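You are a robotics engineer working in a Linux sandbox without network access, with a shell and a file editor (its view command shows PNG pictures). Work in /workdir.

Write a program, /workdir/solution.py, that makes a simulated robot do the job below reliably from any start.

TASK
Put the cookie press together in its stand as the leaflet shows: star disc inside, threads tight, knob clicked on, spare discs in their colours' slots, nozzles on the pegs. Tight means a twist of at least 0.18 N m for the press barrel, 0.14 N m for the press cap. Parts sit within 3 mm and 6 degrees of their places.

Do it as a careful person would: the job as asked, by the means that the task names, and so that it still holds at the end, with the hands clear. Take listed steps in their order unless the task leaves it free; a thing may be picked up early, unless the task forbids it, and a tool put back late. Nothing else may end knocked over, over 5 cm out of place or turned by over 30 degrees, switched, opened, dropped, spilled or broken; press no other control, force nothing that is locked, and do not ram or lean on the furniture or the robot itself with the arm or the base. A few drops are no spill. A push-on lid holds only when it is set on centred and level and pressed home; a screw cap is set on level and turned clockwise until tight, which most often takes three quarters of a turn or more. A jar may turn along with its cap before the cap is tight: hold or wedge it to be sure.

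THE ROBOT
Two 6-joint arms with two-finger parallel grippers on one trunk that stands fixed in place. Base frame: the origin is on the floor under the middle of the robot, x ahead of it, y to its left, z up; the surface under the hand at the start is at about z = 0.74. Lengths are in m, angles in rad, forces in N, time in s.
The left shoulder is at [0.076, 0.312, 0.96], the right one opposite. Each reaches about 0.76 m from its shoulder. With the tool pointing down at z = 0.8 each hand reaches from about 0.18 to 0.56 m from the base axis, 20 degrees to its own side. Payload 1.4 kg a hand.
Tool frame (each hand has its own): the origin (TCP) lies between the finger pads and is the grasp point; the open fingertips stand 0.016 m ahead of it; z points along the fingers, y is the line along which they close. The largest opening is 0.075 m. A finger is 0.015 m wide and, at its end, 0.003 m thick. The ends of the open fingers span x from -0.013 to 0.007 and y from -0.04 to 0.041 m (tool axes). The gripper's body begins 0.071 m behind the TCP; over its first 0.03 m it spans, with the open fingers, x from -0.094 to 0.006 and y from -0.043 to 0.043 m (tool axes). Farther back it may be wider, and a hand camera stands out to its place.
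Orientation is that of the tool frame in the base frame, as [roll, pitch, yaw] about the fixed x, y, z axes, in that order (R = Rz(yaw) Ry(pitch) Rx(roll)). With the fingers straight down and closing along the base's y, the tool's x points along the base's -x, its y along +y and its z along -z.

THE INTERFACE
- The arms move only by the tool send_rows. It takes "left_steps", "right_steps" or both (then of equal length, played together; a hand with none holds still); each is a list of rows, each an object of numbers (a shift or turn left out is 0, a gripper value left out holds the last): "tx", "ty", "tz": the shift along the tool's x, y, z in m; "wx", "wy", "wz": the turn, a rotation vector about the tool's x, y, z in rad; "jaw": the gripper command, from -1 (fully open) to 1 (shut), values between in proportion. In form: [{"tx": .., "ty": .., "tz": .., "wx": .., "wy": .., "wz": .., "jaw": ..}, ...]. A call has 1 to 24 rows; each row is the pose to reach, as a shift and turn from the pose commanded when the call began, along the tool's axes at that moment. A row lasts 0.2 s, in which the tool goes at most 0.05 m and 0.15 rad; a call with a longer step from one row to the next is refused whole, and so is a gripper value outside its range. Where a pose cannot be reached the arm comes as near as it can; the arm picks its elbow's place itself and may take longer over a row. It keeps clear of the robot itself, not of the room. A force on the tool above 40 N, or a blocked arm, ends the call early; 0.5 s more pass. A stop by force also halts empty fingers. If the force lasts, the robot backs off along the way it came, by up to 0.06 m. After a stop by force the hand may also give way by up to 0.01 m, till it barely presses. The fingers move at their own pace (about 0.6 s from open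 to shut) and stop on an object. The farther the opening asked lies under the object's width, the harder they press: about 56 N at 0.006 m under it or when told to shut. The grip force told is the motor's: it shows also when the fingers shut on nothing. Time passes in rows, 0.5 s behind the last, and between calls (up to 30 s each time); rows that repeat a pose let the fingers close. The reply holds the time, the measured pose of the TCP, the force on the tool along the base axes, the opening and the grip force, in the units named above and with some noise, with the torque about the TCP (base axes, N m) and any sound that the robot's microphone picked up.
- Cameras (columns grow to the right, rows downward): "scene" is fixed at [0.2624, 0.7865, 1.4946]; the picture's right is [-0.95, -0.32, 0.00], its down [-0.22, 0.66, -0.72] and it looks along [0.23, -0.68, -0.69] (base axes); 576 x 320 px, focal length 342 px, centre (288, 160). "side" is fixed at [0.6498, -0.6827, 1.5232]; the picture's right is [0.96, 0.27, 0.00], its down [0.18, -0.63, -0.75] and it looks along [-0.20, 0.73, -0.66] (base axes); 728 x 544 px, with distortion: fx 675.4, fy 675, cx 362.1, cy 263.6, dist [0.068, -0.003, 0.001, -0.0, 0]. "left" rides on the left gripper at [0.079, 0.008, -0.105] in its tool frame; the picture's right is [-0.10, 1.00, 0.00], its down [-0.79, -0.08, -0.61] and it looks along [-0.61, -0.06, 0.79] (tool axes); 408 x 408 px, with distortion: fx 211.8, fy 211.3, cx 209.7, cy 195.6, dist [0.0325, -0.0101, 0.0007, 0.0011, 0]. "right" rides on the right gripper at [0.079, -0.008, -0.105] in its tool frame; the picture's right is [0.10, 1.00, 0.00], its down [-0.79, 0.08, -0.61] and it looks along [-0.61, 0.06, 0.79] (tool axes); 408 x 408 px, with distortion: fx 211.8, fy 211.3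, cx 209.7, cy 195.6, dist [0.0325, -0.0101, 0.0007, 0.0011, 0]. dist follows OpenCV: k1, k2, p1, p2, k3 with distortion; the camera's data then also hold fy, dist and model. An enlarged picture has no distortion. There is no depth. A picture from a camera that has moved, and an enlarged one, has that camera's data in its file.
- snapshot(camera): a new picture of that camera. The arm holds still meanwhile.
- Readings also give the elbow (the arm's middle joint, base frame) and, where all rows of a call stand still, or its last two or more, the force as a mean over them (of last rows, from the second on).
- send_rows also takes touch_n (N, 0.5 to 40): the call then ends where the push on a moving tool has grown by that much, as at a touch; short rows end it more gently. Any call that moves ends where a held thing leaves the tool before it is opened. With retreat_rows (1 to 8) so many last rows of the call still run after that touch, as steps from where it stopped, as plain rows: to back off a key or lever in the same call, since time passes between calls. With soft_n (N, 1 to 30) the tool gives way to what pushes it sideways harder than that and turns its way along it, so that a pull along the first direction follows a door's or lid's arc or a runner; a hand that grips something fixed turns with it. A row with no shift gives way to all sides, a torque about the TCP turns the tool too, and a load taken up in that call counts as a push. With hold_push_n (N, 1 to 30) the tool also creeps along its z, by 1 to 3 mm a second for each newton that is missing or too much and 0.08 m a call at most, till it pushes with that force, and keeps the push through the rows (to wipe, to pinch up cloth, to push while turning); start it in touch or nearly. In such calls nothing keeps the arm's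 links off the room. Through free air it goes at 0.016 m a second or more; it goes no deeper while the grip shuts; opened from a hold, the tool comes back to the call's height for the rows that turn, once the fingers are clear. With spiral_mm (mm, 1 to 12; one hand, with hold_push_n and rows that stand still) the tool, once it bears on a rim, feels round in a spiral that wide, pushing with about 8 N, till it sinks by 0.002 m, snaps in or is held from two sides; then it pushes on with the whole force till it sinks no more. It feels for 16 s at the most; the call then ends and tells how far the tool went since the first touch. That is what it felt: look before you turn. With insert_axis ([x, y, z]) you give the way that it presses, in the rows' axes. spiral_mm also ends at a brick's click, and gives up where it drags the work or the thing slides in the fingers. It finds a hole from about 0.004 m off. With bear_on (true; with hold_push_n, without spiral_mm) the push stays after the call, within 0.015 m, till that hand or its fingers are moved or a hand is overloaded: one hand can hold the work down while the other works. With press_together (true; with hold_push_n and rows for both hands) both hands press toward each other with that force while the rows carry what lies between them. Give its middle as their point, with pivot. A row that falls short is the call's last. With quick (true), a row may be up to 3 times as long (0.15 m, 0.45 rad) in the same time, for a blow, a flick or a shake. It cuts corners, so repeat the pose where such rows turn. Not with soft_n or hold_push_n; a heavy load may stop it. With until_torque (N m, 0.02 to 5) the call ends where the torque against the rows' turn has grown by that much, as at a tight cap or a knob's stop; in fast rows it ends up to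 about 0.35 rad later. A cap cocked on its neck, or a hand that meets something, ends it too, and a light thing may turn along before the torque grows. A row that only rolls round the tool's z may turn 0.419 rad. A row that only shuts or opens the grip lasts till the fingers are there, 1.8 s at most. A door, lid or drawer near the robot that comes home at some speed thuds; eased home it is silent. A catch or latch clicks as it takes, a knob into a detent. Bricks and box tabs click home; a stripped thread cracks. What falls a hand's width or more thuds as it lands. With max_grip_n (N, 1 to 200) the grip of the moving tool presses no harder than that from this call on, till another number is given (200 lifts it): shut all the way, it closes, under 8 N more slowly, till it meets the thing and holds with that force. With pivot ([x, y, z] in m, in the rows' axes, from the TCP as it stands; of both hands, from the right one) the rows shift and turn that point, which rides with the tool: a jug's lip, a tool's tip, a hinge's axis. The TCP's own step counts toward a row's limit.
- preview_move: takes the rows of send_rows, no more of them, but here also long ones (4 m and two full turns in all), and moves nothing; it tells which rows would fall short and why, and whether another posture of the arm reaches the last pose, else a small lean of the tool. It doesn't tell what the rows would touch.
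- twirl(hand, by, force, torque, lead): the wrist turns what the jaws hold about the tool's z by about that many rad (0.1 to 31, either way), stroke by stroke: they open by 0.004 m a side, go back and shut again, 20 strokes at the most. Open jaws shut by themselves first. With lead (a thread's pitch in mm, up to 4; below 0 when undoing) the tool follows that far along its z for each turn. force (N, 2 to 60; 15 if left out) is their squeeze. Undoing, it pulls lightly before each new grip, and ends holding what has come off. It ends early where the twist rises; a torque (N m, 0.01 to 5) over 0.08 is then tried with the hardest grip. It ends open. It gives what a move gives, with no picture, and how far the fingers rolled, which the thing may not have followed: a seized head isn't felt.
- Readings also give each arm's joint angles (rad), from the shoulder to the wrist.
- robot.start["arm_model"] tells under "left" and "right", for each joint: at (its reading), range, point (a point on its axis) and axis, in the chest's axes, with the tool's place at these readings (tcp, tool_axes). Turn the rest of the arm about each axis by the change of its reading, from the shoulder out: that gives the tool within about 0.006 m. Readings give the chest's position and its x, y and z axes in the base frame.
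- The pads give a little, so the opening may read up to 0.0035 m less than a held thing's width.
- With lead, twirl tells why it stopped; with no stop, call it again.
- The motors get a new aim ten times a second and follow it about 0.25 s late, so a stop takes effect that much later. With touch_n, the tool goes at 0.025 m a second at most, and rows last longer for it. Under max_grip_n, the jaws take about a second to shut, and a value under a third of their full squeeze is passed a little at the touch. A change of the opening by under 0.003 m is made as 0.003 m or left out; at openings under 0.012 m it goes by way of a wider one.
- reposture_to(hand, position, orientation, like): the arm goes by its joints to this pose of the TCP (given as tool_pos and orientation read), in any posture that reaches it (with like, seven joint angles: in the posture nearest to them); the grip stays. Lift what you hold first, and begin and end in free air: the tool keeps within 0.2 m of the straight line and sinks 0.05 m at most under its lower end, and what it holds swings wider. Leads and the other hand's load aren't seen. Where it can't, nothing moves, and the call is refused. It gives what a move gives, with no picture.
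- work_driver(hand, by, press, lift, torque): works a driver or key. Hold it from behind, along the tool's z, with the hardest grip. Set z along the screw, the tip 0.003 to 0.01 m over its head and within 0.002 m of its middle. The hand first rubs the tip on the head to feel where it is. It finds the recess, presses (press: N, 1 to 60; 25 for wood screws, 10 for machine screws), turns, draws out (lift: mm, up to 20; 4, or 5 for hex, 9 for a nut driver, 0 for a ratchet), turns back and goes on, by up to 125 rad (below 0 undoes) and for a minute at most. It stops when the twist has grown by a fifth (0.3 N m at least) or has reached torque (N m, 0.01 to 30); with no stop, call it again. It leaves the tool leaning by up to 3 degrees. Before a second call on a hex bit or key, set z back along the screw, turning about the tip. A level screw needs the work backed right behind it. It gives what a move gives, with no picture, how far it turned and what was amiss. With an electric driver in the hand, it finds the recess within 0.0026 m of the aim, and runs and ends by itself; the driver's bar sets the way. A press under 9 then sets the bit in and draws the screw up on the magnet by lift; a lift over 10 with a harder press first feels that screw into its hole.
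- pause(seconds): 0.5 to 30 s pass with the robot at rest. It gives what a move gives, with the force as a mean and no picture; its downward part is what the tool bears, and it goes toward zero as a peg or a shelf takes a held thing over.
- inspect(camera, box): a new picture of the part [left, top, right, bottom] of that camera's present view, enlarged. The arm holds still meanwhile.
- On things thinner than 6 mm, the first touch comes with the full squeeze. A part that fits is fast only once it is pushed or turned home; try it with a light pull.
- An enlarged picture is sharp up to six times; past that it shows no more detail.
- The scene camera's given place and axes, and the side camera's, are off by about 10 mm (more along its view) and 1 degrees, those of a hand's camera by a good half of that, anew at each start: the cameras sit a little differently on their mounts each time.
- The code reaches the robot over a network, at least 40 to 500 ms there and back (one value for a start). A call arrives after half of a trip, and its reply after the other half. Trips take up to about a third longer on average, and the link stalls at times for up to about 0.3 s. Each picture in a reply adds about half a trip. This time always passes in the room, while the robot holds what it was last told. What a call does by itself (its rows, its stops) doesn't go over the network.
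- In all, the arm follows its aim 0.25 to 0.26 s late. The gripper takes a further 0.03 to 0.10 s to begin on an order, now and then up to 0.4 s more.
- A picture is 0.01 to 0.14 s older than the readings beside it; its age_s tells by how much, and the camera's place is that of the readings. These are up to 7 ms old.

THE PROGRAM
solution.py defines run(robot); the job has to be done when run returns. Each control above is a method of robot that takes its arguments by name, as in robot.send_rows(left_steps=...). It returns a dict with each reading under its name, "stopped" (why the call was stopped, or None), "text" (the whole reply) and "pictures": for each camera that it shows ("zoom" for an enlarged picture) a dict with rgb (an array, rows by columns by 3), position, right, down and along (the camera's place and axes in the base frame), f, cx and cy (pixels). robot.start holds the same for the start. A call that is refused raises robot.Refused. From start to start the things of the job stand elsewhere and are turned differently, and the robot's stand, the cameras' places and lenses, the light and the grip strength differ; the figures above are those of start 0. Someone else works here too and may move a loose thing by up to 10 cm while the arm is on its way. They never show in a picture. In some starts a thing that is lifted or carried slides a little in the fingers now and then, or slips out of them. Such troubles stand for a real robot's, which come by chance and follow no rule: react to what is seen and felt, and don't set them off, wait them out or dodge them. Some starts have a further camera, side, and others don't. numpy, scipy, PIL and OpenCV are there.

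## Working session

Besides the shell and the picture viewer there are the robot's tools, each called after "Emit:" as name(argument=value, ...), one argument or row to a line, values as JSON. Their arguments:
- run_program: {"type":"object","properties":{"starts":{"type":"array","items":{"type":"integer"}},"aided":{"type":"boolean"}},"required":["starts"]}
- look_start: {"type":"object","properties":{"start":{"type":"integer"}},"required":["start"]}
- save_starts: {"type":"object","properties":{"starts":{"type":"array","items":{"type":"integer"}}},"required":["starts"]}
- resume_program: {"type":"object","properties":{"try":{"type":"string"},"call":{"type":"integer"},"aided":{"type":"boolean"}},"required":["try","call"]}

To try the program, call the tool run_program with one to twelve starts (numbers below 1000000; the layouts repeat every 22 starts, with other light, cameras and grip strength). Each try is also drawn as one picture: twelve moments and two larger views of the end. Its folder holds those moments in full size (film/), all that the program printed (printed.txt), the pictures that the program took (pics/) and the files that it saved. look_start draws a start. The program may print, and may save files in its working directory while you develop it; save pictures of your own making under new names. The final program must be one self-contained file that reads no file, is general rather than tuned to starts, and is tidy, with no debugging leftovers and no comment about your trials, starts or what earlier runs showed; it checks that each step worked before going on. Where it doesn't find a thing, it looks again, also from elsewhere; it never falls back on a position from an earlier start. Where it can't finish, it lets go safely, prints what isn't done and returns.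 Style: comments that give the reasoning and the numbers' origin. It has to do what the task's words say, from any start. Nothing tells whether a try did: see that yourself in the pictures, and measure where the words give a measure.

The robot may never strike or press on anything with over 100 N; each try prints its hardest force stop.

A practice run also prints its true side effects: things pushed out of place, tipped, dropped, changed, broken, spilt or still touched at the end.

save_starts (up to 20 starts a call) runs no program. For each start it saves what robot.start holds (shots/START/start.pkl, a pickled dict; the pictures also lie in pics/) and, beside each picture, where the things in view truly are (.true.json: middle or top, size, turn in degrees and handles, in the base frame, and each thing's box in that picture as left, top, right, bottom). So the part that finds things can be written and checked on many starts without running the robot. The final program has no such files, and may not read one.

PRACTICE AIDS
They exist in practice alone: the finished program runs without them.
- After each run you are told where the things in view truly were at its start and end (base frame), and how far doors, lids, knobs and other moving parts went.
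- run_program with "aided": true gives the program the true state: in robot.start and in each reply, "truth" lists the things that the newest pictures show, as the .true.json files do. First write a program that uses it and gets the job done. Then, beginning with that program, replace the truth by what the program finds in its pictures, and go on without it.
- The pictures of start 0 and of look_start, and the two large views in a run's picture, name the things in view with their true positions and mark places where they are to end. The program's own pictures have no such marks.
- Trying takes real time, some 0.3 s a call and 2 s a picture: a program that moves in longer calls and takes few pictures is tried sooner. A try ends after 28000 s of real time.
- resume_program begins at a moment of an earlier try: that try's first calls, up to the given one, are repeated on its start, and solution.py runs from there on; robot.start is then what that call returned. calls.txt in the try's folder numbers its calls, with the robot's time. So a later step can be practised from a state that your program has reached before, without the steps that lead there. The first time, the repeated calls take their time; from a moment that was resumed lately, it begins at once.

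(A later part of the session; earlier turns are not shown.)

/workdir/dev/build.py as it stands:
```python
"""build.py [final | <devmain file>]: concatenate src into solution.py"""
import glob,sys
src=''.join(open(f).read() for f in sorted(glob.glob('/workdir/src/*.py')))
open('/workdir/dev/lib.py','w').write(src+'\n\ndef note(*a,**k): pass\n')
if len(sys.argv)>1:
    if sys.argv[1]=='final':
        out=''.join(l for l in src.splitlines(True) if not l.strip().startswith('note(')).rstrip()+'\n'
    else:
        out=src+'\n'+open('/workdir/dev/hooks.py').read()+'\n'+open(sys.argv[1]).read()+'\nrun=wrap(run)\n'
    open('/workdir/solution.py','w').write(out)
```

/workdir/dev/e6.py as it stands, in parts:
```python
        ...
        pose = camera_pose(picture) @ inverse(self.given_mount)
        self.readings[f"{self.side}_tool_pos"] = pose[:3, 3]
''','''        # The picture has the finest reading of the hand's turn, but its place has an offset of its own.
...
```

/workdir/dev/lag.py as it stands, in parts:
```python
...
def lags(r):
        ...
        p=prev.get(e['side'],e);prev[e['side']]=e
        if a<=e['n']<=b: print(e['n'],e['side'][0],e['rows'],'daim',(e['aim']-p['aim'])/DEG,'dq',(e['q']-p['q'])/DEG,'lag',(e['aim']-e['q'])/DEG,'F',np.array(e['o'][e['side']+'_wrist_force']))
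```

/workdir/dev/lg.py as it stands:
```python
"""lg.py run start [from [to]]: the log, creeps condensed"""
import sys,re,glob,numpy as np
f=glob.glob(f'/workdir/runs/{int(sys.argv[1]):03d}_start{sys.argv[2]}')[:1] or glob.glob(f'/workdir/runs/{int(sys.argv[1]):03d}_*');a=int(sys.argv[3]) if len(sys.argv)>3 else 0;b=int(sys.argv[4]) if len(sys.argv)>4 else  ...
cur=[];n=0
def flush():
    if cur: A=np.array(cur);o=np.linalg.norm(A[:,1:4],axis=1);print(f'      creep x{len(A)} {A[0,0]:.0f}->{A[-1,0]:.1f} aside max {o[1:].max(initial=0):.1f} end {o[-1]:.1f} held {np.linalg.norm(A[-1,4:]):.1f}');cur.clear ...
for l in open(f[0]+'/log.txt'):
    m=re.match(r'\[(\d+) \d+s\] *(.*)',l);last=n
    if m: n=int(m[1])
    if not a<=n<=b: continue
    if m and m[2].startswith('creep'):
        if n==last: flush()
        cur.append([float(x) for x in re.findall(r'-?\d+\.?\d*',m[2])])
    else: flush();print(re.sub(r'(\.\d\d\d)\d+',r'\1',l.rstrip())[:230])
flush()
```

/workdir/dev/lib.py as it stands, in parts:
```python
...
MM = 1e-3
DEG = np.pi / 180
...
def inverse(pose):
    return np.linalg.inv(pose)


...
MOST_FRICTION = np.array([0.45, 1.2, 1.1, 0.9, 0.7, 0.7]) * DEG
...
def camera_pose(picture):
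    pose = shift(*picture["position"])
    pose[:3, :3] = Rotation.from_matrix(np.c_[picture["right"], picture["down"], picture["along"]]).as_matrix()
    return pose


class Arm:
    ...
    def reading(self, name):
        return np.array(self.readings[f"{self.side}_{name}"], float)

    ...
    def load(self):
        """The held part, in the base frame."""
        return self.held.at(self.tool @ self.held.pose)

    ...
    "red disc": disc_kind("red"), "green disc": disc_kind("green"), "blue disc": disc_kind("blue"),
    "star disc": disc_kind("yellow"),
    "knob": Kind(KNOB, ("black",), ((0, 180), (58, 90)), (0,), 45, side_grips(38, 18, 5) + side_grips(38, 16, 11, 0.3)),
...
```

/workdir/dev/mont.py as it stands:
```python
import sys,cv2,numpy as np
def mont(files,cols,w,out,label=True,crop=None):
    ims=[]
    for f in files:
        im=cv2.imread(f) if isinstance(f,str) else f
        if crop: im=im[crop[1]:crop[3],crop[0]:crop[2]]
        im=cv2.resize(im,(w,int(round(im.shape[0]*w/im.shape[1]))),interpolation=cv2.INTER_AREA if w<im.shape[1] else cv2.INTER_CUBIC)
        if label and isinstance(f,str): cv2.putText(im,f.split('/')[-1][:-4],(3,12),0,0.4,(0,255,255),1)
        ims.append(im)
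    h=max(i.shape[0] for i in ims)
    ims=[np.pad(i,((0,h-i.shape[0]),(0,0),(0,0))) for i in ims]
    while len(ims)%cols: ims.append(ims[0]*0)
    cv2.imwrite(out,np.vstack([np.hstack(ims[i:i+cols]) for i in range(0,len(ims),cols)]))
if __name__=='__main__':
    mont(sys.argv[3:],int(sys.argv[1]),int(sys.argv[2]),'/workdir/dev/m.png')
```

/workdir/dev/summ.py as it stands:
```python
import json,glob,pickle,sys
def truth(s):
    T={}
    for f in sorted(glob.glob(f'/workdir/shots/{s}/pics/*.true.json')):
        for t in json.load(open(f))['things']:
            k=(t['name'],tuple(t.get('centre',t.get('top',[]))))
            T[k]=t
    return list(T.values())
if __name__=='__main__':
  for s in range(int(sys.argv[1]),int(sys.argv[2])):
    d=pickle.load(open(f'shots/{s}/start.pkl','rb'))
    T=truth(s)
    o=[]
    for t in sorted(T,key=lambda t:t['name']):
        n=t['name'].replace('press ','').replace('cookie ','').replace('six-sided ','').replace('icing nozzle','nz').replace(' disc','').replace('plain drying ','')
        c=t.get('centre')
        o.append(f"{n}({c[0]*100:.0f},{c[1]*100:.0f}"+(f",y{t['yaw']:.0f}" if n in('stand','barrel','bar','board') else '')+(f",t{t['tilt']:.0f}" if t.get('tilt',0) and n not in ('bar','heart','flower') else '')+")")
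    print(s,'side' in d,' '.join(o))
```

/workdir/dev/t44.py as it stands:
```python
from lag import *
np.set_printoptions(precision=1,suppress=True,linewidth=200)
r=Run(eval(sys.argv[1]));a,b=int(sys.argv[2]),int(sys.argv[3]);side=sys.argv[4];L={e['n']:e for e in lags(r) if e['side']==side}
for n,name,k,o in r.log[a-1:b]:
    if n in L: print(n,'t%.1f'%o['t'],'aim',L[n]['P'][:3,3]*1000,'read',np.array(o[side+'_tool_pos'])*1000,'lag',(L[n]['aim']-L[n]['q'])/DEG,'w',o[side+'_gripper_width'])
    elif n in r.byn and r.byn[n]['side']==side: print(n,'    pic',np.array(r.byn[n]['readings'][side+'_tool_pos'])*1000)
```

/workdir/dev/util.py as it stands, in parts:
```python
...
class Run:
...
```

View /workdir/dev/m.png

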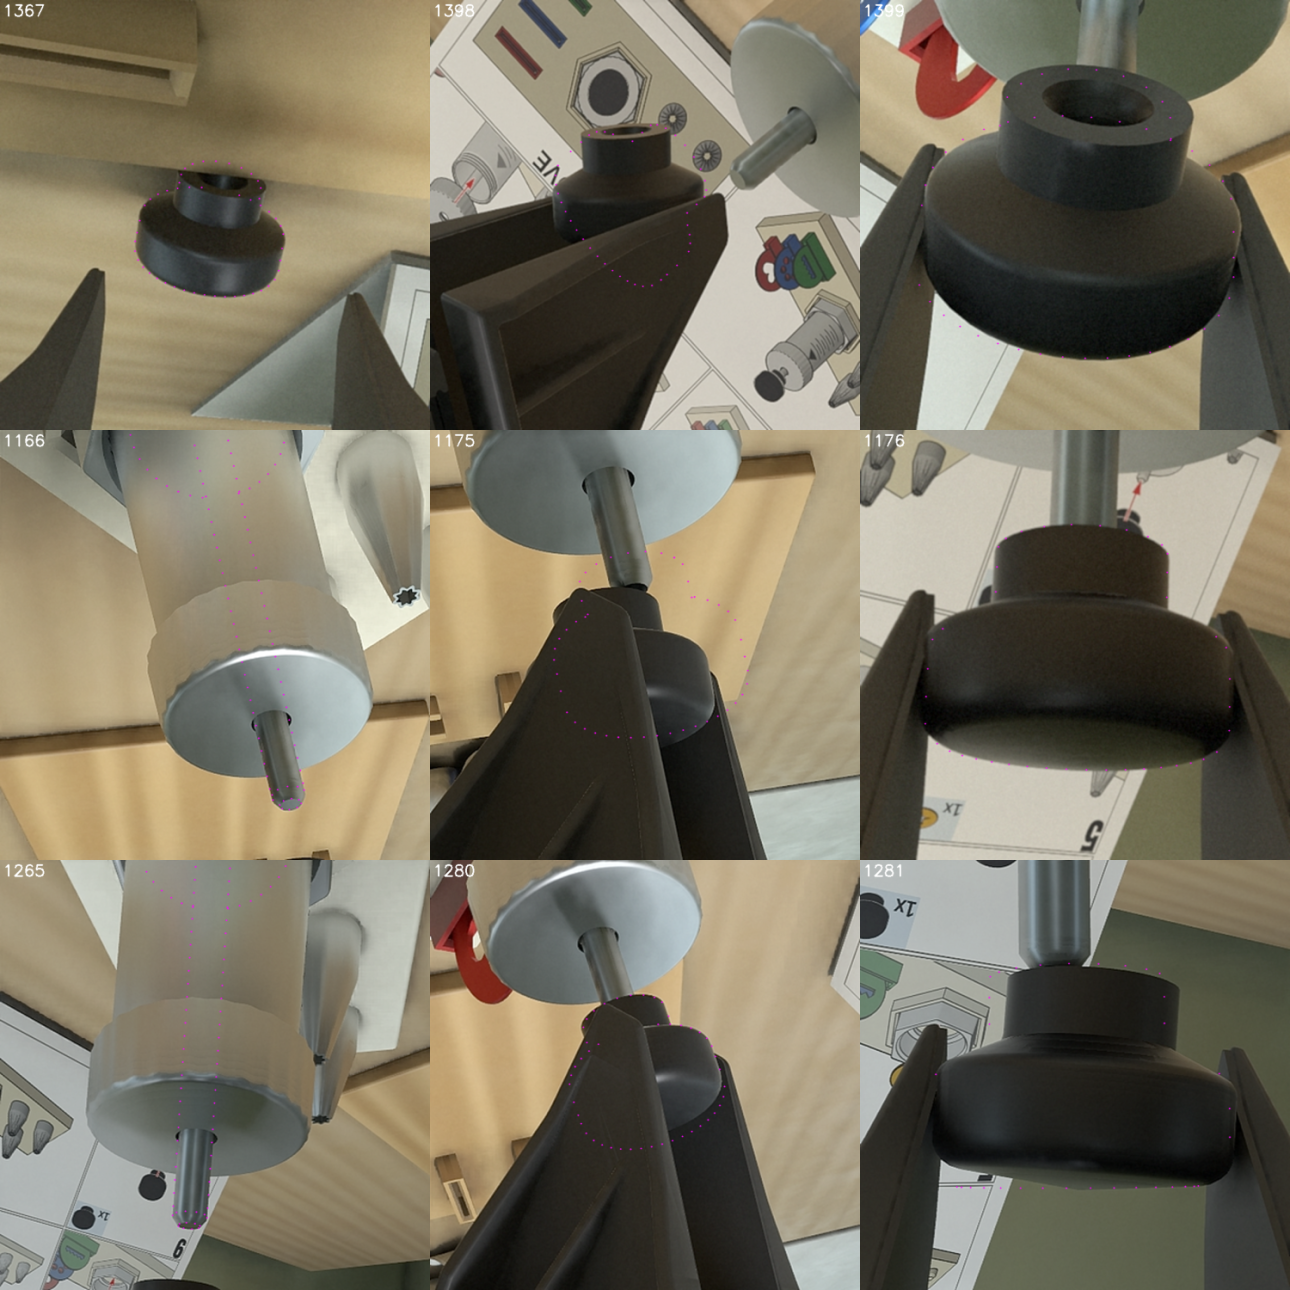

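```bash
cd /workdir/dev && cat > mv.py <<'EOF'
"""mv.py run start word..: when things truly moved"""
import pickle,sys,glob,numpy as np
for d in sorted(glob.glob(f'/workdir/runs/{sys.argv[1]}_start{sys.argv[2]}')):
    L=pickle.load(open(d+'/log.pkl','rb'))['log'];last={}
    for n,name,k,o in L:
        for t in o.get('truth') or []:
            if any(w in t['name'] for w in sys.argv[3:]):
                v=np.r_[np.array(t['centre'])*1000,t['yaw'],t['tilt']];p=last.get(t['name'])
                if p and np.abs(v-p[0]).max()>2.1: print(d[-12:],p[1],'..',n,t['name'],(v-p[0]).round())
                last[t['name']]=(v if not p or np.abs(v-p[0]).max()>2.1 else p[0],n)
EOF
python3 mv.py 044 122 board knob stand | head; python3 mv.py '04[34]' '*' board stand; cd ..; python3 dev/lg.py 044 122 | grep CHECKPOINT | tr '\n' ' '; echo; for r in 043 044; do for d in runs/${r}_*; do echo -n "${d:5} "; grep -E "spot [a-z ]+ 2 " $d/log.txt | sed -E 's/.*spot ([a-z ]+) 2 ([0-9.]+).*/\1:\2/; s/(first|second|third) //; s/(red|green|blue) //; s/star disc/star/' | awk -F: '{if(!($1 in m)||$2<m[$1])m[$1]=$2} END{n=split("disc nozzle ring star barrel plunger cap knob",K," ");for(i=1;i<=n;i++)printf "%s %.2f  ",K[i],m[K[i]];print ""}'; done; done
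```

```text
044_start122 329 .. 330 press knob [ 8.  4. -7. 23. 57.]
044_start122 329 .. 330 slotted drying board [-6. -7.  0.  6.  0.]
044_start122 1388 .. 1389 press knob [ 0.  0. 27. -1.  0.]
044_start122 1390 .. 1391 press knob [-133.  255.  118.   11.    4.]
044_start122 1391 .. 1392 press knob [-38.  29.   2.   1.   2.]
044_start122 1401 .. 1402 press knob [ 6.  8. -1.  0. -2.]
044_start122 1402 .. 1403 press knob [-1.  1. -7.  0.  1.]
044_start122 1403 .. 1404 press knob [ 4.  4.  5.  0. -1.]
044_start122 1404 .. 1405 press knob [-3. -2. -9.  0.  1.]
044_start122 1431 .. 1432 press knob [ 1.  1. -3. -1. -2.]
043_start113 243 .. 244 slotted drying board [-3.  0.  0. -1.  0.]
043_start117 190 .. 191 slotted drying board [-5.  0.  0. -1.  0.]
044_start120 120 .. 121 slotted drying board [3. 0. 0. 1. 0.]
044_start122 329 .. 330 slotted drying board [-6. -7.  0.  6.  0.]
[106 177s] CHECKPOINT red disc [212 274s] CHECKPOINT red disc [271 331s] CHECKPOINT blue disc [312 366s] CHECKPOINT blue disc [429 466s] CHECKPOINT green disc [516 539s] CHECKPOINT first nozzle [564 592s] CHECKPOINT second nozzle [618 647s] CHECKPOINT third nozzle [695 733s] CHECKPOINT ring [744 781s] CHECKPOINT star disc [796 842s] CHECKPOINT barrel [1033 1124s] CHECKPOINT plunger [1126 1213s] CHECKPOINT cap [1363 1474s] CHECKPOINT knob [1519 1634s] CHECKPOINT knob 
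043_start110 disc 0.78  nozzle 0.78  ring 0.82  star 0.78  barrel 0.84  plunger 0.57  cap 0.79  knob 0.64  
043_start111 disc 0.66  nozzle 0.76  ring 0.77  star 0.83  barrel 0.05  plunger 0.48  cap 0.00  knob 0.00  
043_start112 disc 0.76  nozzle 0.74  ring 0.80  star 0.74  barrel 0.82  plunger 0.71  cap 0.75  knob 0.57  
043_start113 disc 0.79  nozzle 0.76  ring 0.81  star 0.82  barrel 0.74  plunger 0.60  cap 0.76  knob 0.55  
043_start114 disc 0.68  nozzle 0.78  ring 0.84  star 0.86  barrel 0.78  plunger 0.60  cap 0.74  knob 0.50  
043_start115 disc 0.81  nozzle 0.74  ring 0.72  star 0.90  barrel 0.83  plunger 0.64  cap 0.66  knob 0.61  
043_start116 disc 0.73  nozzle 0.70  ring 0.80  star 0.75  barrel 0.68  plunger 0.61  cap 0.72  knob 0.59  
043_start117 disc 0.72  nozzle 0.69  ring 0.75  star 0.89  barrel 0.75  plunger 0.67  cap 0.71  knob 0.67  
044_start111 disc 0.82  nozzle 0.73  ring 0.84  star 0.83  barrel 0.68  plunger 0.56  cap 0.51  knob 0.00  
044_start118 disc 0.78  nozzle 0.81  ring 0.85  star 0.90  barrel 0.74  plunger 0.63  cap 0.75  knob 0.52  
044_start119 disc 0.80  nozzle 0.71  ring 0.77  star 0.91  barrel 0.82  plunger 0.64  cap 0.77  knob 0.54  
044_start120 disc 0.85  nozzle 0.80  ring 0.80  star 0.73  barrel 0.77  plunger 0.73  cap 0.76  knob 0.64  
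044_start121 disc 0.72  nozzle 0.79  ring 0.84  star 0.78  barrel 0.82  plunger 0.63  cap 0.71  knob 0.56  
044_start122 disc 0.75  nozzle 0.78  ring 0.81  star 0.77  barrel 0.81  plunger 0.68  cap 0.73  knob 0.41  
044_start123 disc 0.83  nozzle 0.82  ring 0.83  star 0.85  barrel 0.74  plunger 0.57  cap 0.57  knob 0.54  
044_start124 disc 0.85  nozzle 0.71  ring 0.78  star 0.82  barrel 0.76  plunger 0.74  cap 0.61  knob 0.67  
```

```bash
cd /workdir && cat src/40_bench.py
```

```text
# --------------------------------------------------------------------------
# The bench: what stands where, and how the arms get about in it.
# --------------------------------------------------------------------------

# The robot's plinth and mast, and bounds beyond which the room may have walls.
SURROUNDINGS = Thing("surroundings", Shape([
    prism(rectangle(350, 900, -25), 0, 170), turned([(60, 170), (60, 900)]), prism(rectangle(500, 2000, 1150), 0, 900),
    *(prism(rectangle(2000, 500, 0, y), 0, 900) for y in (-1050, 1050))]), shift(z=TABLE))
# Until the parts are found, the hands keep above the tallest (the plunger on its board).
UNEXPLORED = Thing("unexplored", Shape([prism(rectangle(700, 1600, 650), 0, 140),
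                                        prism(rectangle(300, 1600, 830), 0, 400)]), shift(z=TABLE))
TRANSIT_MARGIN = 18 * MM  # a moving hand trails its aim by about a centimetre


def joint_distance(a, b):
    """About how far the hand travels, in metres."""
    return np.linalg.norm((a - b) * (0.5, 0.5, 0.4, 0.25, 0.17, 0.1), axis=-1)


def cheapest_path(costs, true_cost, patience):
    """Cheapest way from node 0 to node 1 and its cost; the guessed costs are checked only as needed."""
    checked = set()
    for _ in range(patience):
        totals, before = dijkstra(costs, indices=0, return_predecessors=True)
        if np.isinf(totals[1]):
            break
        path = [1]
        while path[0] != 0:
            path.insert(0, before[path[0]])
        for edge in sorted(set(zip(path, path[1:])) - checked, key=min):
            guess, costs[edge] = costs[edge], true_cost(*edge)
            checked.add(edge)
            if costs[edge] > guess + 0.02:
                break
        else:
            return path, totals[1]
    return [], np.inf


class Bench:
    def __init__(self, robot):
        readings = dict(robot.start)
        self.arms = [Arm(robot, side, readings) for side in ("left", "right")]
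        self.things, self.explored = {}, False
        self.random = np.random.default_rng(0)

    def other(self, arm):
        return self.arms[arm is self.arms[0]]

    def around(self, *names):
        """All things but the named ones."""
        return [thing for name, thing in self.things.items() if name not in names]

    def beside(self, name):
        """All that may hide the named thing, held parts too."""
        return [*self.around(name), *(load for load in self.loads() if load.name != name)]

    def holder(self):
        return next((arm for arm in self.arms if arm.held), None)

    def loads(self):
        return [arm.load for arm in self.arms if arm.held]

    def obstacles(self, arm):
        other = self.other(arm)
        return [*self.around(), SURROUNDINGS, *other.body(), *([other.load] if other.held else []),
                *([] if self.explored else [UNEXPLORED])]

    def route(self, arm, goal, width):
        """Corners of a free joint path, or None. The detours raise the hand or draw it back."""
        ends = np.array([arm.q, goal])
        obstacles = self.obstacles(arm)
        room = arm.clearance(ends, width, obstacles, arm.held)

        def true_cost(i, j):
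            line = np.linspace(nodes[i], nodes[j], int(lengths[i, j] / 0.012) + 3)
            # Near its ends, a path need not have more room than they have.
            wanted = (room - 1 * MM + 0.15 * joint_distance(line[:, None], ends)).min(1).clip(None, TRANSIT_MARGIN)
            lack = np.zeros(len(line))
            for k in (1, 2, 0):
                lack[k::3] = (wanted[k::3] - arm.clearance(line[k::3], width, obstacles, arm.held)).clip(0)
                if (lack > 1 * MM + wanted.clip(0) / 2).any():
                    return np.inf
            return lengths[i, j] + 4 * MM * (lack.max() / MM) ** 2

        escapes = np.vstack([*(ends - lift * np.eye(6)[1] for lift in (0.1, 0.22, 0.4)),
                             arm.model.solve(arm.model.tool(ends) @ shift(z=-0.08))])
        for extra in (0, 12, 30, 100):
            scattered = self.random.choice(escapes, extra) + self.random.normal(0, 0.25, (extra, 6))
            nodes = np.vstack([escapes, scattered, OUTER_LOOKOUT])
            nodes = nodes[arm.model.slack(nodes) > 0]
            nodes = np.vstack([ends, nodes[arm.clearance(nodes, width, obstacles, arm.held) > 5 * MM]])
            lengths = joint_distance(nodes[:, None], nodes) + 0.02
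            path, _ = cheapest_path(lengths.copy(), true_cost, 40 + 3 * extra)
            if path:
                return nodes[path]
        return None

    def go(self, arm, goal, width=None):
        """Move an arm through free air, opening or narrowing its fingers on the way."""
        if arm.model.slack(goal) < -0.05:
            raise Setback(f"the {arm.side} arm does not reach")
        if joint_distance(arm.q, goal) > 3 * MM or width is not None:
            self.go_to_any(arm, [goal], width)

    def go_to_any(self, arm, goals, width):
        for goal in goals:
            corners = self.route(arm, goal, max(arm.width, width or 0))
            if corners is not None:
                return arm.follow(corners, 0.02 if arm.held else 0.045, width)
        raise Setback(f"no free way for the {arm.side} arm")

    def park(self, arm):
        if joint_distance(arm.q, OUTER_LOOKOUT) > 0.03:
            self.go(arm, OUTER_LOOKOUT)

    def park_both(self):
        with suppress(Setback):  # the right arm may have to make way first
            self.park(self.arms[0])
        self.park(self.arms[1])
        self.park(self.arms[0])

    def panorama(self, arm, posture=None):
        if posture is not None:
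            self.park(self.other(arm))
            self.go(arm, posture, None if arm.held else 0.0)  # shut fingers hide less
        arm.model.trim(np.eye(4))
        return arm.panorama([*self.other(arm).body(), *self.loads()])

    def viewpoints(self, arm, point, near, far, count=3000):
        """Postures in which a point lies in the half of the picture that the fingers leave free."""
        uniform = self.random.uniform
        cameras = (shift(*point) @ rz(uniform(-np.pi, np.pi, count)) @ ry(uniform(5, 65, count) * DEG)
                   @ shift(z=uniform(near, far, count)) @ rx(np.pi) @ rz(uniform(-np.pi, np.pi, count))
                   @ rx(-uniform(18, 26, count) * DEG) @ ry(uniform(-12, 12, count) * DEG))
        postures = arm.model.solve(cameras @ inverse(arm.model.mount))
        postures = postures[arm.model.slack(postures) > 0.08]
        return postures[arm.clearance(postures, OPEN, self.obstacles(arm), arm.held) > TRANSIT_MARGIN]

    def vantages(self, arm, thing, far, taste, keep_off=()):
        """The best viewpoints of a thing and their merits; `taste` rates the directions toward the camera."""
        point = thing.middle - 0.025 * UP  # so that what it stands on shows too
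        choice = self.viewpoints(arm, point, 0.22, far, 8000)
        choice = choice[arm.clearance(choice, OPEN, keep_off) > TRANSIT_MARGIN]
        sights = arm.model.camera(choice)[:, :3, 3] - point
        merits = taste(unit(sights)) - np.linalg.norm(sights, axis=1) - 0.3 * joint_distance(choice, arm.q)
        blockers = [*self.other(arm).body(), *self.around(thing.name)]
        shortlist = np.argsort(-merits)[:120:3]
        for i in shortlist:
            merits[i] -= 2 * np.any([other.hides(point + sights[i], thing.corners) for other in blockers], axis=0).mean()
        best = shortlist[np.argsort(-merits[shortlist])[:4]]
        return choice[best], merits[best]

    def face(self, thing, taste):
        """Bring the empty hand that can do so best to look at a thing. Returns its arm."""
        options = {arm: self.vantages(arm, thing, 0.45, taste) for arm in self.arms if not arm.held}
        arm = max(options, key=lambda arm: options[arm][1].max(initial=-np.inf))
        self.go_to_any(arm, options[arm][0], 0.0)
        return arm
```

```bash
cd /workdir && python3 dev/lg.py 044 122 271 275 | cut -c1-330; grep -E "^\[(31[2-9]|32[0-9]|33[01]) " runs/044_start122/log.txt | cut -c1-120; cd dev; OPENBLAS_NUM_THREADS=1 python3 t44.py "(44,122)" 313 331 right; cd ..; cat src/60_planner.py
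```

```text
[271 331s] CHECKPOINT blue disc
[271 331s] plan blue disc 0.856 R2/180 (0.56,0.03,t90)
[274 338s] spot blue disc 1 0.780 44 [17.2 -1.3 0.2 -0. -0.7 -1.7]
      creep x1 15->15.4 aside max 0.0 end 13.5 held 0.0
[274 338s] SETBACK blue disc the right arm is stretched out [<FrameSummary file solution.py, line 993 in creep>, <FrameSummary file solution.py, line 956 in glide>, <FrameSummary file solution.py, line 944 in send_shifts>, <FrameS
[312 366s] CHECKPOINT blue disc
[312 366s] plan blue disc 1.0463 R2/180 (0.56,0.03,t90)
[314 369s] spot blue disc 1 0.7103 44 [-0.6 3.9 0.7 0.1 -0.3 4.8]
[315 371s]   creep 14.3 [ 0.4 0.1 -0. ] [0. 0. 0.]
[316 372s]   creep 5.2 [ 2. 0.3 -0. ] [0. 0. 0.]
[317 373s]   creep 3.2 [ 0.5 0.3 -0. ] [0. 0. 0.]
[318 374s]   creep -1.7 [ 1.5 0.2 -0. ] [0. 0. 0.]
[319 374s]   creep 3.7 [-2.9 -0.4 0.1] [0. 0. 0.]
[320 375s]   creep -1.5 [-0.5 1.1 0. ] [0. 0. 0.]
[321 375s] spot blue disc 1 0.6162 42 [ 5.6 0.6 -0. -0.1 0.6 0.3]
[321 375s]   creep 23.4 [ 5.6 1.7 -0.2] [0. 0. 0.]
[322 376s]   creep 29.5 [-0.6 -0.5 0. ] [0. 0. 0.]
[323 377s]   creep 22.1 [ 1.6 0.4 -0.1] [0. 0. 0.]
[324 378s]   creep 16.1 [ 2.5 0. -0.1] [0. 0. 0.]
[325 379s]   creep 18.2 [-1.5 -0.4 0.1] [0. 0. 0.]
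[326 380s]   creep 12.7 [-0.3 0.2 0. ] [0. 0. 0.]
[327 380s]   creep 8.6 [-0.3 -0.1 0. ] [0. 0. 0.]
[328 381s]   creep 5.4 [-0.5 -0.1 0. ] [0. 0. 0.]
[329 382s]   creep -0.6 [ 0.6 -0.4 -0. ] [0. 0. 0.]
[331 385s] gripped 0.0014 0.002 23.6
313 t369.2 aim [ 592.3 -305.6  832.8] read [ 604.5 -308.6  849.9] lag [ 0.3  2.4 -1.3  3.1 -0.5 -0.7] w 0.0131
314     pic [ 604.5 -308.6  849.9]
315 t370.9 aim [ 590.3 -300.7  840.5] read [ 589.2 -302.4  836.5] lag [ 0.2 -0.3 -0.4  0.3 -0.1 -0.2] w 0.0131
316 t371.9 aim [ 590.1 -300.6  833.4] read [ 587.4 -302.6  827.2] lag [ 0.2 -0.4 -0.5  0.1 -0.1 -0.2] w 0.0131
317 t372.7 aim [ 590.7 -300.4  828.6] read [ 588.7 -302.5  825.4] lag [ 0.2 -0.2 -0.3  0.  -0.1 -0.3] w 0.0131
318 t373.5 aim [ 590.7 -300.3  825.5] read [ 587.6 -302.4  820.4] lag [ 0.2 -0.3 -0.6  0.1 -0.1 -0.3] w 0.0131
319 t374.4 aim [ 592.5 -300.1  822.6] read [ 592.1 -301.8  826.1] lag [ 0.1  0.9 -1.   0.5 -0.1 -0.3] w 0.0131
320 t375.2 aim [ 590.4 -302.   824.3] read [ 589.5 -303.3  820.7] lag [ 0.1 -0.4  0.   0.  -0.1 -0.3] w 0.0131
321     pic [ 589.5 -303.3  820.7]
322 t376.2 aim [ 593.8 -299.5  820.1] read [ 595.7 -301.   827.2] lag [ 0.2  1.2 -0.7  0.6 -0.1 -0.1] w 0.0131
323 t377.0 aim [ 593.  -301.3  815.8] read [ 593.2 -301.9  819.7] lag [ 0.   0.4 -0.  -0.1 -0.1 -0.2] w 0.0131
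324 t377.9 aim [ 593.1 -299.6  810.4] read [ 592.  -301.5  813.5] lag [ 0.2  0.5 -0.3 -0.2 -0.1 -0. ] w 0.0131
325 t378.7 aim [ 595.8 -299.9  809.6] read [ 596.1 -301.   815.8] lag [ 0.1  1.4 -1.4  0.8 -0.1 -0.1] w 0.0131
326 t379.5 aim [ 594.7 -301.3  806.1] read [ 594.7 -301.6  810.1] lag [ 0.   0.6 -0.4  0.  -0.1 -0.2] w 0.0131
327 t380.3 aim [ 594.4 -300.1  802. ] read [ 594.6 -301.2  806.1] lag [ 0.1  0.5 -0.1 -0.1 -0.1 -0.1] w 0.0131
328 t381.1 aim [ 594.  -299.6  797.7] read [ 594.6 -301.2  802.9] lag [ 0.2  0.5  0.2 -0.4 -0.1 -0. ] w 0.0131
329 t381.9 aim [ 593.7 -299.5  794.7] read [ 593.3 -300.9  796.8] lag [ 0.1  0.3 -0.1 -0.2 -0.1  0. ] w 0.0131
330 t383.7 aim [ 593.7 -299.5  794.7] read [ 594.7 -300.8  799. ] lag [ 0.1  0.6 -0.2  0.1 -0.1 -0.2] w 0.0014
331 t384.7 aim [ 593.7 -299.5  794.7] read [ 594.7 -300.8  799. ] lag [ 0.1  0.6 -0.2  0.1 -0.1 -0.2] w 0.0014
# --------------------------------------------------------------------------
# Planning. Most places can be reached only with a leaning hand, and a part
# may lie the wrong way round. So the way of a part is searched for among all
# its grips, with stops on the table and passes from hand to hand.
# Costs are in units of one such change of grip.
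# --------------------------------------------------------------------------

LIFT = 30 * MM  # a part is lifted so far straight up, at least, before it is carried off
NOTCH = 8 * DEG  # a thread is turned in such steps, so that its stop is felt in time


def stances(arm, tools, opening, obstacles, rise=LIFT):
    """Postures for some tool poses, and their costs for want of reach and room."""
    there, before, above = (arm.model.solve(poses) for poses in (tools, tools @ STANDOFF, shift(z=rise) @ tools))
    slack = np.min([arm.model.slack(q) for q in (there, before, above)], axis=0)
    room, fit = np.ones(len(tools)), slack > 0.03
    for q in (there, before):
        if fit.any():
            room[fit] = np.minimum(room[fit], arm.clearance(q[fit], opening, obstacles))
            fit &= room > -2 * MM
    costs = ((0.25 - slack) / 0.2).clip(0) ** 2 + ((4 * MM - room) / (3.5 * MM)).clip(0) ** 2
    # Among equals, take the one with the most to spare. An upright hand sees and presses best.
    costs += 0.1 * (1 - slack.clip(0, 1)) + 0.1 * np.abs(tools[:, 2, 1]) + 0.4 * (1 + tools[:, 2, 2])
    return there, np.where(fit, costs, np.inf)


@dataclass(eq=False)
class Hold:
    arm: Arm
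    grip: Grip


class Planner:
    def __init__(self, bench):
        self.bench = bench

    def stance(self, hold, thing, rise=LIFT):
        """The best posture in which to hold a thing where it is, and its cost."""
        tools = thing.pose @ KINDS[thing.name].turns @ hold.grip.tool
        obstacles, opening = [*self.bench.around(thing.name), thing, SURROUNDINGS], hold.grip.opening
        if hold.grip.bears:  # a finger that comes down on anything else misses the part
            tools, opening = shift(z=HOVER) @ tools, opening + 6 * MM
        postures, costs = stances(hold.arm, tools, opening, obstacles, rise)
        return postures[costs.argmin()], costs.min()

    def holds(self, name):
        return [Hold(arm, grip) for arm in self.bench.arms for grip in KINDS[name].grips]

    def best_hold(self, thing, stops):
        """A hold to take a part in, if possible one that also suits one of some stops."""
        costs = {hold: hold.grip.cost + self.stance(hold, thing)[1] for hold in self.holds(thing.name)}
        return min((hold for hold in costs if np.isfinite(costs[hold])),
                   key=lambda hold: costs[hold] + min([6, *(self.stance(hold, stop)[1] for stop in stops)]))

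    def way_out(self, thing):
        """The straight drag that takes a part nearest to open ground in easy reach, by a map of centimetres."""
        ticks = np.arange(-30, 31)
        ways = 0.01 * grid(ticks, ticks)
        places, lengths = np.r_[thing.middle[:2], thing.bottom + 5 * MM] + ways, np.linalg.norm(ways, axis=1)
        pieces = [Thing(other.name, Shape([solid]), other.pose)
                  for other in (*self.bench.around(thing.name), SURROUNDINGS) for solid in other.shape.solids]
        room = np.min([piece.distance(places, 0.1) for piece in pieces if piece.top > thing.bottom + 7 * MM], axis=0)
        room -= np.ptp(thing.corners[:, :2], axis=0).mean() / 2
        reach = np.min([np.hypot(*(places - arm.model.foot[:3, 3]).T[:2]) for arm in self.bench.arms], axis=0)
        free = room > np.minimum(room[lengths == 0] + 0.3 * lengths - MM, 3 * MM)
        free &= reach < np.maximum(reach[lengths == 0] + 0.01, 0.7)  # the fingertips get no farther
        reached = (room > 0.035) & (np.abs(reach - 0.38) < 0.1) & (lengths > 0.035)
        costs = -50 * room.clip(None, 0.05)
        for _ in range(80):  # count the steps from there, round what is in between
            costs += ~reached
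            reached = free & (cv2.dilate(np.uint8(reached).reshape(len(ticks), -1), None).ravel() > 0)
        lines = (np.array([polygon(length, 24) for length in range(1, 11)]).round() + 30).astype(int) @ (len(ticks), 1)
        ends = lines[free[lines].cumprod(0) > 0]
        if not len(ends):
            raise Setback(f"the {thing.name} is hemmed in")
        return ways[ends[(costs + 5 * lengths)[ends].argmin()]]

    def touch(self, thing, way):
        """An arm and its tool's pose to drag a part with shut fingertips, and as much of the way as it can go."""
        tips = [(*thing.middle[:2], thing.top + HOVER)]
        if thing.shape not in (DISC, RING, CAP):  # the others would roll from under the tips, and are hooked
            tips = np.r_[thing.middle[:2], thing.bottom + HOVER] - np.outer(np.arange(0.015, 0.08, 0.01), unit(way))
        turns, leans = rz(np.arange(0, 360, 15) * DEG), ry(np.pi - np.arange(0, 70, 7.5) * DEG)
        tools = (turns[:, None, None] @ leans[:, None] @ turns[::2] @ shift(*-TIPS)).reshape(-1, 4, 4)
        tools = np.vstack([shift(*tip) @ tools for tip in tips])
        obstacles, arms = [*self.bench.around(thing.name), SURROUNDINGS], self.bench.arms
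        for part in (way, way / 2, way / 4):
            costs = np.array([sum(stances(arm, shift(*part * k) @ tools, 0, obstacles + [thing] * (k == 0))[1]
                                  for k in (0, 0.5, 1)) for arm in arms])
            costs += 30 * np.linalg.norm(carry(tools, TIPS) - thing.middle, axis=1)
            side, best = np.unravel_index(costs.argmin(), costs.shape)
            note("touch", side, part / MM, costs.min(), angle_between(tools[best, :3, 2], -UP) / DEG, (carry(tools[best], TIPS) - thing.middle) / MM)
            if np.isfinite(costs.min()):
                return arms[side], tools[best], part
        raise Setback(f"no hand can get at the {thing.name}")

    def sweep(self, thing, grips):
        """An arm and its tool's poses, half a notch apart, for a long and easy clockwise stroke."""
        count, options = round(2 * np.pi / NOTCH), []
        for arm, grip in itertools.product(self.bench.arms, grips):
            tools = thing.pose @ rz(-np.arange(3 * count) * NOTCH / 2) @ grip.tool
            postures, costs = stances(arm, tools[:2 * count:2], OPEN, [*self.bench.around(), SURROUNDINGS])
            for notches in (6, 10, 14):
                spans = (np.arange(count)[:, None] + np.arange(notches + 1)) % count
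                moves = np.nan_to_num(np.abs(np.diff(postures[spans], axis=1)))
                # The less the big joints move, the less their friction jerks the part.
                totals = costs[spans].max(1) + 7 / notches + 2.5 * moves[..., :3].sum(2).mean(1) + 9 * (moves.max((1, 2)) > 0.5)
                first = totals.argmin()
                options.append((totals[first], arm, tools[2 * first:2 * (first + notches) + 1]))
        cost, arm, tools = min(options, key=lambda option: option[0])
        note("sweep", cost, arm.side, len(tools), angle_between(tools[0, :3, 2], -UP) / DEG)
        if np.isinf(cost):
            raise Setback(f"no hand can turn the {thing.name}")
        return arm, tools

    @cached_property
    def offers(self):
        """For each arm, easy postures with the hand in the free air between the arms."""
        random, count = self.bench.random, 30000
        tools = shift(*random.uniform((0.3, -0.15, TABLE + 0.14), (0.5, 0.15, TABLE + 0.3), (count, 3)).T)
        tools[:, :3, :3] = Rotation.random(count, random).as_matrix()
        postures = {arm: arm.model.solve(tools) for arm in self.bench.arms}
        return {arm: q[arm.model.slack(q) > 0.2] for arm, q in postures.items()}

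    def meeting(self, name, giver, taker):
        """Postures of both arms for passing a part, or None."""
        part = Thing(name, KINDS[name].shape, shift(z=2))
        hand = [part, *(link for width in (giver.grip.width, giver.grip.opening)
                        for link in hand_at(part.pose @ giver.grip.tool, width))]
        grips = KINDS[name].turns @ taker.grip.tool
        room, apart = (np.min([room_about(link.shape, part.pose @ grips @ link.pose, things)
                               for link in hand_at(np.eye(4), width)], axis=0)
                       for width, things in ((taker.grip.opening, hand), (taker.grip.width, hand[1:])))
        reserve = 1.5 * MM * (giver.grip in KINDS[name].grips)  # for a grip that is yet to be taken
        grips = grips[(room > 1.5 * MM + reserve) & (apart > max(2 * MM + 2 * reserve, apart.max() - 2 * MM))][:6]
        if not len(grips):
            return None
        offers = self.offers[giver.arm]
        tools = giver.arm.model.tool(offers)[:, None] @ inverse(giver.grip.tool) @ grips
        postures = np.stack([taker.arm.model.solve(tools @ back) for back in (np.eye(4), STANDOFF)], axis=2)
        slack = np.minimum(taker.arm.model.slack(postures).min(2), giver.arm.model.slack(offers)[:, None])
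        things = [*self.bench.around(name), SURROUNDINGS]
        for i, j in zip(*np.unravel_index(np.argsort(-slack, axis=None)[:12], slack.shape)):
            links = giver.arm.body(offers[i])[3:]
            if (slack[i, j] > 0.15 and giver.arm.clearance(offers[i:i + 1], OPEN, things) > TRANSIT_MARGIN
                    and taker.arm.clearance(postures[i, j], OPEN, things + links).min() > TRANSIT_MARGIN):
                return offers[i], postures[i, j, 0]
        return None

    def stops(self, name, tilts):
        """The part set down on the barest spots before each arm and between them."""
        kind, stops = KINDS[name], []
        for side in (0.22, 0, -0.22):
            spots = np.array([(x, side + y, TABLE) for x in np.arange(0.27, 0.45, 0.015)
                              for y in np.arange(-0.09, 0.1, 0.015)])
            room = np.min([thing.distance(spots + 5 * MM * UP, 0.1) for thing in self.bench.around(name)], axis=0)
            best = np.argmax(room - 0.2 * np.hypot(spots[:, 0] - 0.4 + 0.05 * (side == 0), spots[:, 1] - side))
            for tilt in tilts if room[best] > kind.shape.radius else ():
                stops += [Thing(name, kind.shape, shift(*spots[best]) @ rz(turn * DEG) @ resting(kind.shape, tilt))
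                          for turn in range(0, 360, 45 if tilt % 180 else 360)]
        return stops

    def plan(self, start, seat, rise, whim):
        """The holds and stops that bring a part from a place, or out of a hold, to its seat.

        With some whim the grips cost a random extra, so that a way that failed is not just repeated.
        """
        kind = KINDS[seat.name]
        nodes = [start, seat, *self.holds(seat.name), *self.stops(seat.name, kind.steady)]
        held = [i for i, node in enumerate(nodes) if isinstance(node, Hold)]
        tools = np.array([kind.turns @ nodes[i].grip.tool for i in held])
        left = np.array([nodes[i].arm is self.bench.arms[0] for i in held])
        rises = [rise if node is seat else LIFT for node in nodes]

        # First guess the costs, without the obstacles. Hands meet best from opposite sides.
        costs = np.full((len(nodes), len(nodes)), np.inf)
        facing = np.einsum("ik,jnk->ijn", tools[:, 0, :3, 2], tools[:, :, :3, 2]).min(2)
        costs[np.ix_(held, held)] = np.where((left[:, None] != left) & (facing < 0.2), 1.7 + 0.4 * facing, np.inf)
        for i in set(range(len(nodes))) - set(held):
            for arm, own in zip(self.bench.arms, (left, ~left)):
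                guesses = stances(arm, (nodes[i].pose @ tools[own]).reshape(-1, 4, 4), PLAY, [], rises[i])[1]
                costs[i, np.compress(own, held)] = guesses.reshape(own.sum(), -1).min(1)
        costs = np.minimum(costs, costs.T)
        # A part that is laid on its side may roll, so standing it up is better.
        fees = np.array([node.grip.cost if isinstance(node, Hold) else 1.4 - 0.4 * node.axis[2] for node in nodes])
        fees[1] = 0
        fees[held] += whim * (1 + np.sin(0.6 * np.array(held) + self.bench.random.uniform(0, 7)))

        def true_cost(i, j):
            if i in held and j in held:
                return fees[j] + costs[i, j] if self.meeting(seat.name, nodes[i], nodes[j]) else np.inf
            hold, place = (i, j) if i in held else (j, i)
            return fees[j] + self.stance(nodes[hold], nodes[place], rises[place])[1]

        path, cost = cheapest_path(costs + fees, true_cost, 500)
        return [nodes[i] for i in path[1:]], cost
```

```bash
cd /workdir && cat src/45_calibration.py; ls runs/044_start122/pics | head -5; ls runs/044_start122/pics | wc -l; python3 - <<'EOF'
import pickle
L=pickle.load(open('/workdir/runs/044_start122/log.pkl','rb'))['log']
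o=L[313][3];print(L[313][1],[k for k in o],o['text'][:300])
EOF
du -sh runs; df -h /workdir | tail -1
```

```text
# --------------------------------------------------------------------------
# Calibration. The readings are off by degrees and the fits are good to half
# a millimetre, so each arm is measured against the stand before it works.
# --------------------------------------------------------------------------

class Calibration:
    def __init__(self, bench):
        self.bench = bench
        self.sightings = {arm: [] for arm in bench.arms}

    def find_mount(self, arm):
        """Place the camera by the look of its own fingers."""
        fingers = Thing("fingers", finger_outline(arm.width), arm.tool)
        view = arm.look(carry(arm.tool, fingers.shape.edges[:, :3]), 8 * MM)
        view.blockers = []
        found = match([view], fingers, spread(5, 5, 0.5, 0.5))
        note("mount", arm.side, found.score, step_between(np.eye(4), inverse(arm.tool) @ found.thing.pose) / spread(1, 1, 1, 1))
        if found.score > 0.55:
            arm.model.mount = inverse(arm.model.skew) @ inverse(found.thing.pose) @ view.pose

    def add(self, arm, view, found):
        """Keep the stand's pose as the camera saw it, and how sure that is."""
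        seen = inverse(view.pose) @ found.thing.pose @ shift(*STAND.middle)
        axes = np.kron(np.eye(2), view.pose[:3, :3])
        doubt = np.linalg.inv(axes.T @ found.information @ axes + np.diag(spread(20, 20, 5, 5) ** -2))
        # The model leaves about 0.4 mm and 0.1 degrees at the camera unexplained.
        lever = about(-seen[:3, 3])
        doubt += lever * spread(0.4, 0.4, 0.1, 0.1) ** 2 @ lever.T
        self.sightings[arm].append((arm.q, seen, np.linalg.inv(np.linalg.cholesky(doubt))))

    def misfits(self, arm):
        if not self.sightings[arm]:
            return np.zeros((0, 6))
        q, seen, weight = map(np.array, zip(*self.sightings[arm]))
        expected = inverse(arm.model.camera(q)) @ self.bench.things["stand"].pose @ shift(*STAND.middle)
        return np.einsum("nij,nj->ni", weight, step_between(seen, expected))

    def fit(self):
        """Both arms' errors and the stand's place on the table, from all sightings."""
        arms, stand = self.bench.arms, self.bench.things["stand"]

        def residuals(guess):
            stand.pose = shift(*guess[:2] * 0.01, TABLE) @ rz(guess[2] * DEG)
            for arm, errors in zip(arms, guess[3:].reshape(2, -1)):
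                arm.model.set_errors(errors * Kinematics.DOUBT)
            misfits = np.vstack([self.misfits(arm) for arm in arms])
            # A sighting that is far off was a false match, and counts less.
            return np.r_[guess[3:], (misfits / (1 + dot(misfits, misfits)[:, None] / 25) ** 0.35).ravel()]

        guess = np.r_[stand.pose[:2, 3] / 0.01, heading(stand.pose) / DEG,
                      np.ravel([arm.model.errors / Kinematics.DOUBT for arm in arms])]
        residuals(least_squares(residuals, guess, method="lm", xtol=1e-4, ftol=1e-4).x)

    def sight(self, arm):
        """Look at the stand from where the arm is."""
        stand = self.bench.things["stand"]
        doubt = max(1.0, 5 * 0.6 ** len(self.sightings[arm]))
        view = arm.look(stand.corners, 12 * MM * doubt, others=self.bench.other(arm).body())
        found = match([view], stand, about(view.eye - stand.middle) * spread(3, 3, 0.9, 0.9) * doubt)
        found = match([view], found.thing, spread(3, 3, 2, 1))
        note("sight", arm.side, found.score, found.count, step_between(stand.pose, found.thing.pose) / spread(1, 1, 1, 1))
        if found.score > 0.45 and found.count > 150:
            self.add(arm, view, found)
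            self.fit()

    def measure(self, arm):
        """Sight the stand from postures that differ as much as possible."""
        choice = self.bench.viewpoints(arm, self.bench.things["stand"].middle, 0.24, 0.45)
        tour = [arm.q]
        for _ in range(9):
            tour.append(choice[np.linalg.norm(choice[:, None] - tour, axis=2).min(1).argmax()])
        tour[0] = OUTER_LOOKOUT
        while tour:
            self.bench.go(arm, tour.pop(joint_distance(np.array(tour), arm.q).argmin()))
            self.sight(arm)
        note("misfits", np.linalg.norm(self.misfits(arm), axis=1), arm.model.errors / np.r_[spread(1, 1, 1, 1), np.full(10, DEG), spread(1, 1, 1, 1)])

    def first_sight(self, arm):
        """Search a panorama for the stand, whose tilt and distance may seem well off."""
        for posture in (INNER_LOOKOUT, INNER_LOOKOUT + 25 * DEG * np.eye(6)[0], OUTER_LOOKOUT):
            view = self.bench.panorama(arm, posture)
            for guess in scan([view], "stand", STAND, (0,), 1)[:30]:
                freedom = np.c_[np.diag(spread(6, 6, 3, 4)), np.r_[0.05 * (view.eye - guess.middle), 0, 0, 0]]
                found = match([view], match([view], guess, freedom).thing, spread(3, 3, 2, 1))
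                if found.score > SURE and found.count > 200:
                    note("first sight", found.score, found.count, found.thing.middle * 1000, heading(found.thing.pose) / DEG)
                    self.bench.things.setdefault("stand", found.thing)
                    self.add(arm, view, found)
                    return self.fit()
        raise Setback("the stand is not to be seen")

    def run(self):
        """Measure each arm that has not yet had sightings enough."""
        arms = [arm for arm in self.bench.arms if len(self.sightings[arm]) < 8]
        for arm in arms:
            if not self.sightings[arm] and arm.width > OPEN / 2:
                self.find_mount(arm)
            self.bench.park(arm)
        for arm in arms:
            self.first_sight(arm)
            self.measure(arm)


000_left.json
000_left.png
000_right.json
000_right.png
000_scene.json
1100
inspect ['stopped', 'text', '5.00 times; it has an f, cx and cy of its own', 'truth'] 5.00 times; it has an f, cx and cy of its own
12G	runs
/dev/vda        252G   14G   68G  17% /
```

```bash
cd /workdir/dev && cat > t60.py <<'EOF'
from util import *
np.set_printoptions(precision=1,suppress=True,linewidth=200)
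for key in [(44,122),(44,118),(44,111)]:
    r=Run(key);fs=sorted([f for f in glob.glob(r.dir+'/pics/*zoom*.json')],key=lambda f:int(os.path.basename(f).split('_')[0]))
    ins=[e for e in r.log if e[1]=='inspect'];print(key,len(fs),len(ins));it=iter(fs);D={'left':[],'right':[]};prev=None
    for n,name,k,o in r.log:
        if name!='inspect': r.readings.update(o);prev=name;continue
        c=json.load(open(next(it)));a=r.arms[k['camera']];P=camera_pose({x:np.array(c[x]) for x in('position','right','down','along')})@inverse(a.given_mount)
        D[a.side].append(np.r_[(P[:3,3]-a.reading('tool_pos'))/MM,n,c.get('age_s',0)])
    for s in D:
        d=np.array(D[s]);m=np.median(d[:,:3],0);e=np.linalg.norm(d[:,:3]-m,axis=1)
        print(s,'median',m,'pct',np.percentile(e,[50,75,90,95,99,100]),'big',[(int(n),round(x,1)) for n,x in zip(d[:,3],e) if x>2][:12],'first',d[0,:3])
EOF
OPENBLAS_NUM_THREADS=1 python3 t60.py | sed 's/np.float64//g'
```

```text
(44, 122) 546 546
left median [ 0.  -0.4  0.2] pct [0.8 1.3 1.8 2.1 2.4 2.5] big [(21, (2.1)), (30, (2.1)), (337, (2.1)), (339, (2.1)), (347, (2.1)), (360, (2.5)), (365, (2.4)), (377, (2.4)), (382, (2.4)), (392, (2.1)), (399, (2.1)), (404, (2.1))] first [ 0.1 -0.1 -0.1]
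right median [0.1 0.1 0. ] pct [0.3 0.4 0.5 0.9 2.3 8.5] big [(314, (8.5)), (481, (2.2)), (483, (2.5)), (1576, (2.1)), (1578, (2.3))] first [ 0. -0.  0.]
(44, 118) 412 412
left median [ 0.2 -0.5  0.5] pct [0.8 1.2 1.4 1.8 2.1 2.2] big [(24, (2.2)), (596, (2.1)), (597, (2.1))] first [ 0.2 -0.2 -0. ]
right median [-0.1 -0.1  0.1] pct [0.4 0.7 0.9 1.  1.3 1.4] big [] first [-0.2  0.  -0. ]
(44, 111) 379 379
left median [ 0.7 -0.1 -0.4] pct [0.6 1.1 2.  2.4 2.7 3.3] big [(17, (2.4)), (27, (2.5)), (32, (3.3)), (128, (2.1)), (130, (2.1)), (137, (2.0)), (143, (2.2)), (169, (2.0)), (171, (2.0)), (878, (2.4)), (879, (2.4)), (881, (2.4))] first [-0.  -0.1  0.1]
right median [-0.2 -0.2  0.3] pct [0.3 0.4 0.6 0.9 2.3 2.4] big [(1068, (2.3)), (1069, (2.4)), (1070, (2.3)), (1071, (2.3)), (1072, (2.3)), (1073, (2.2)), (1074, (2.2))] first [ 0.1 -0.1 -0. ]
```

```bash
cd /workdir/dev && cat > t61.py <<'EOF'
from lag import *
np.set_printoptions(precision=1,suppress=True,linewidth=200)
E=[];H=[]
for key in [(44,s) for s in (111,118,119,120,121,122,123,124)]:
    r=Run(key);L=lags(r)
    for a,b in zip(L,L[1:]):
        s=a['side']
        if a['rows']>=3:
            lag=(a['aim']-a['q']);ex=np.abs(lag)-MOST_FRICTION
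            row=a['k'][s+'_steps'];big=np.linalg.norm([row[-1][x] for x in('tx','ty','tz')])
            d=np.linalg.norm(a['P'][:3,3]-a['o'][s+'_tool_pos'])/MM
            if big>.06 and d>13 and d<50 and abs(a['o'][s+'_wrist_force'][2])<12: H.append((key[1],a['n'],a['rows'],round(d),(lag/DEG)[:4],round(a['q'][2],2)))
        if a['side']!=b['side'] and a['rows']>3:
            E.append(np.linalg.norm(np.subtract(a['o'][s+'_tool_pos'],b['o'][s+'_tool_pos']))/MM)
print(len(E),np.percentile(E,[50,75,90,95,99,100]))
print(len(H))
for h in H[:25]: print(*h)
r=Run((44,122))
for n in(273,313):
    k=r.log[n-1][2]['right_steps'];print(n,len(k),np.linalg.norm(np.diff([[0,0,0]]+[[x[c] for c in('tx','ty','tz')] for x in k],axis=0),axis=1)/MM, r.log[n-1][3]['t']-r.log[n-2][3]['t'])
EOF
OPENBLAS_NUM_THREADS=1 python3 t61.py
```

```text
506 [0.2 0.4 0.7 0.9 1.5 2.5]
5
119 679 24 16 [-0.2 -0.9 -1.  -0.1] 1.74
119 680 24 14 [-0.2 -1.  -0.8 -0. ] 1.56
122 313 13 21 [ 0.3  2.4 -1.3  3.1] 0.58
122 821 24 16 [ 0.1 -1.4 -0.3 -0.3] 1.1
123 663 24 17 [ 0.4 -1.5  0.2 -1. ] 1.15
273 11 [34.9 34.9 35.  35.2 35.5 35.8 36.2 36.6 20.6  8.3  3.3] 3.099999999999966
313 13 [32.8 34.2 35.6 36.9 38.2 39.3 40.3 41.2 42.  42.6 23.9  9.6  3.9] 3.599999999999966
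```

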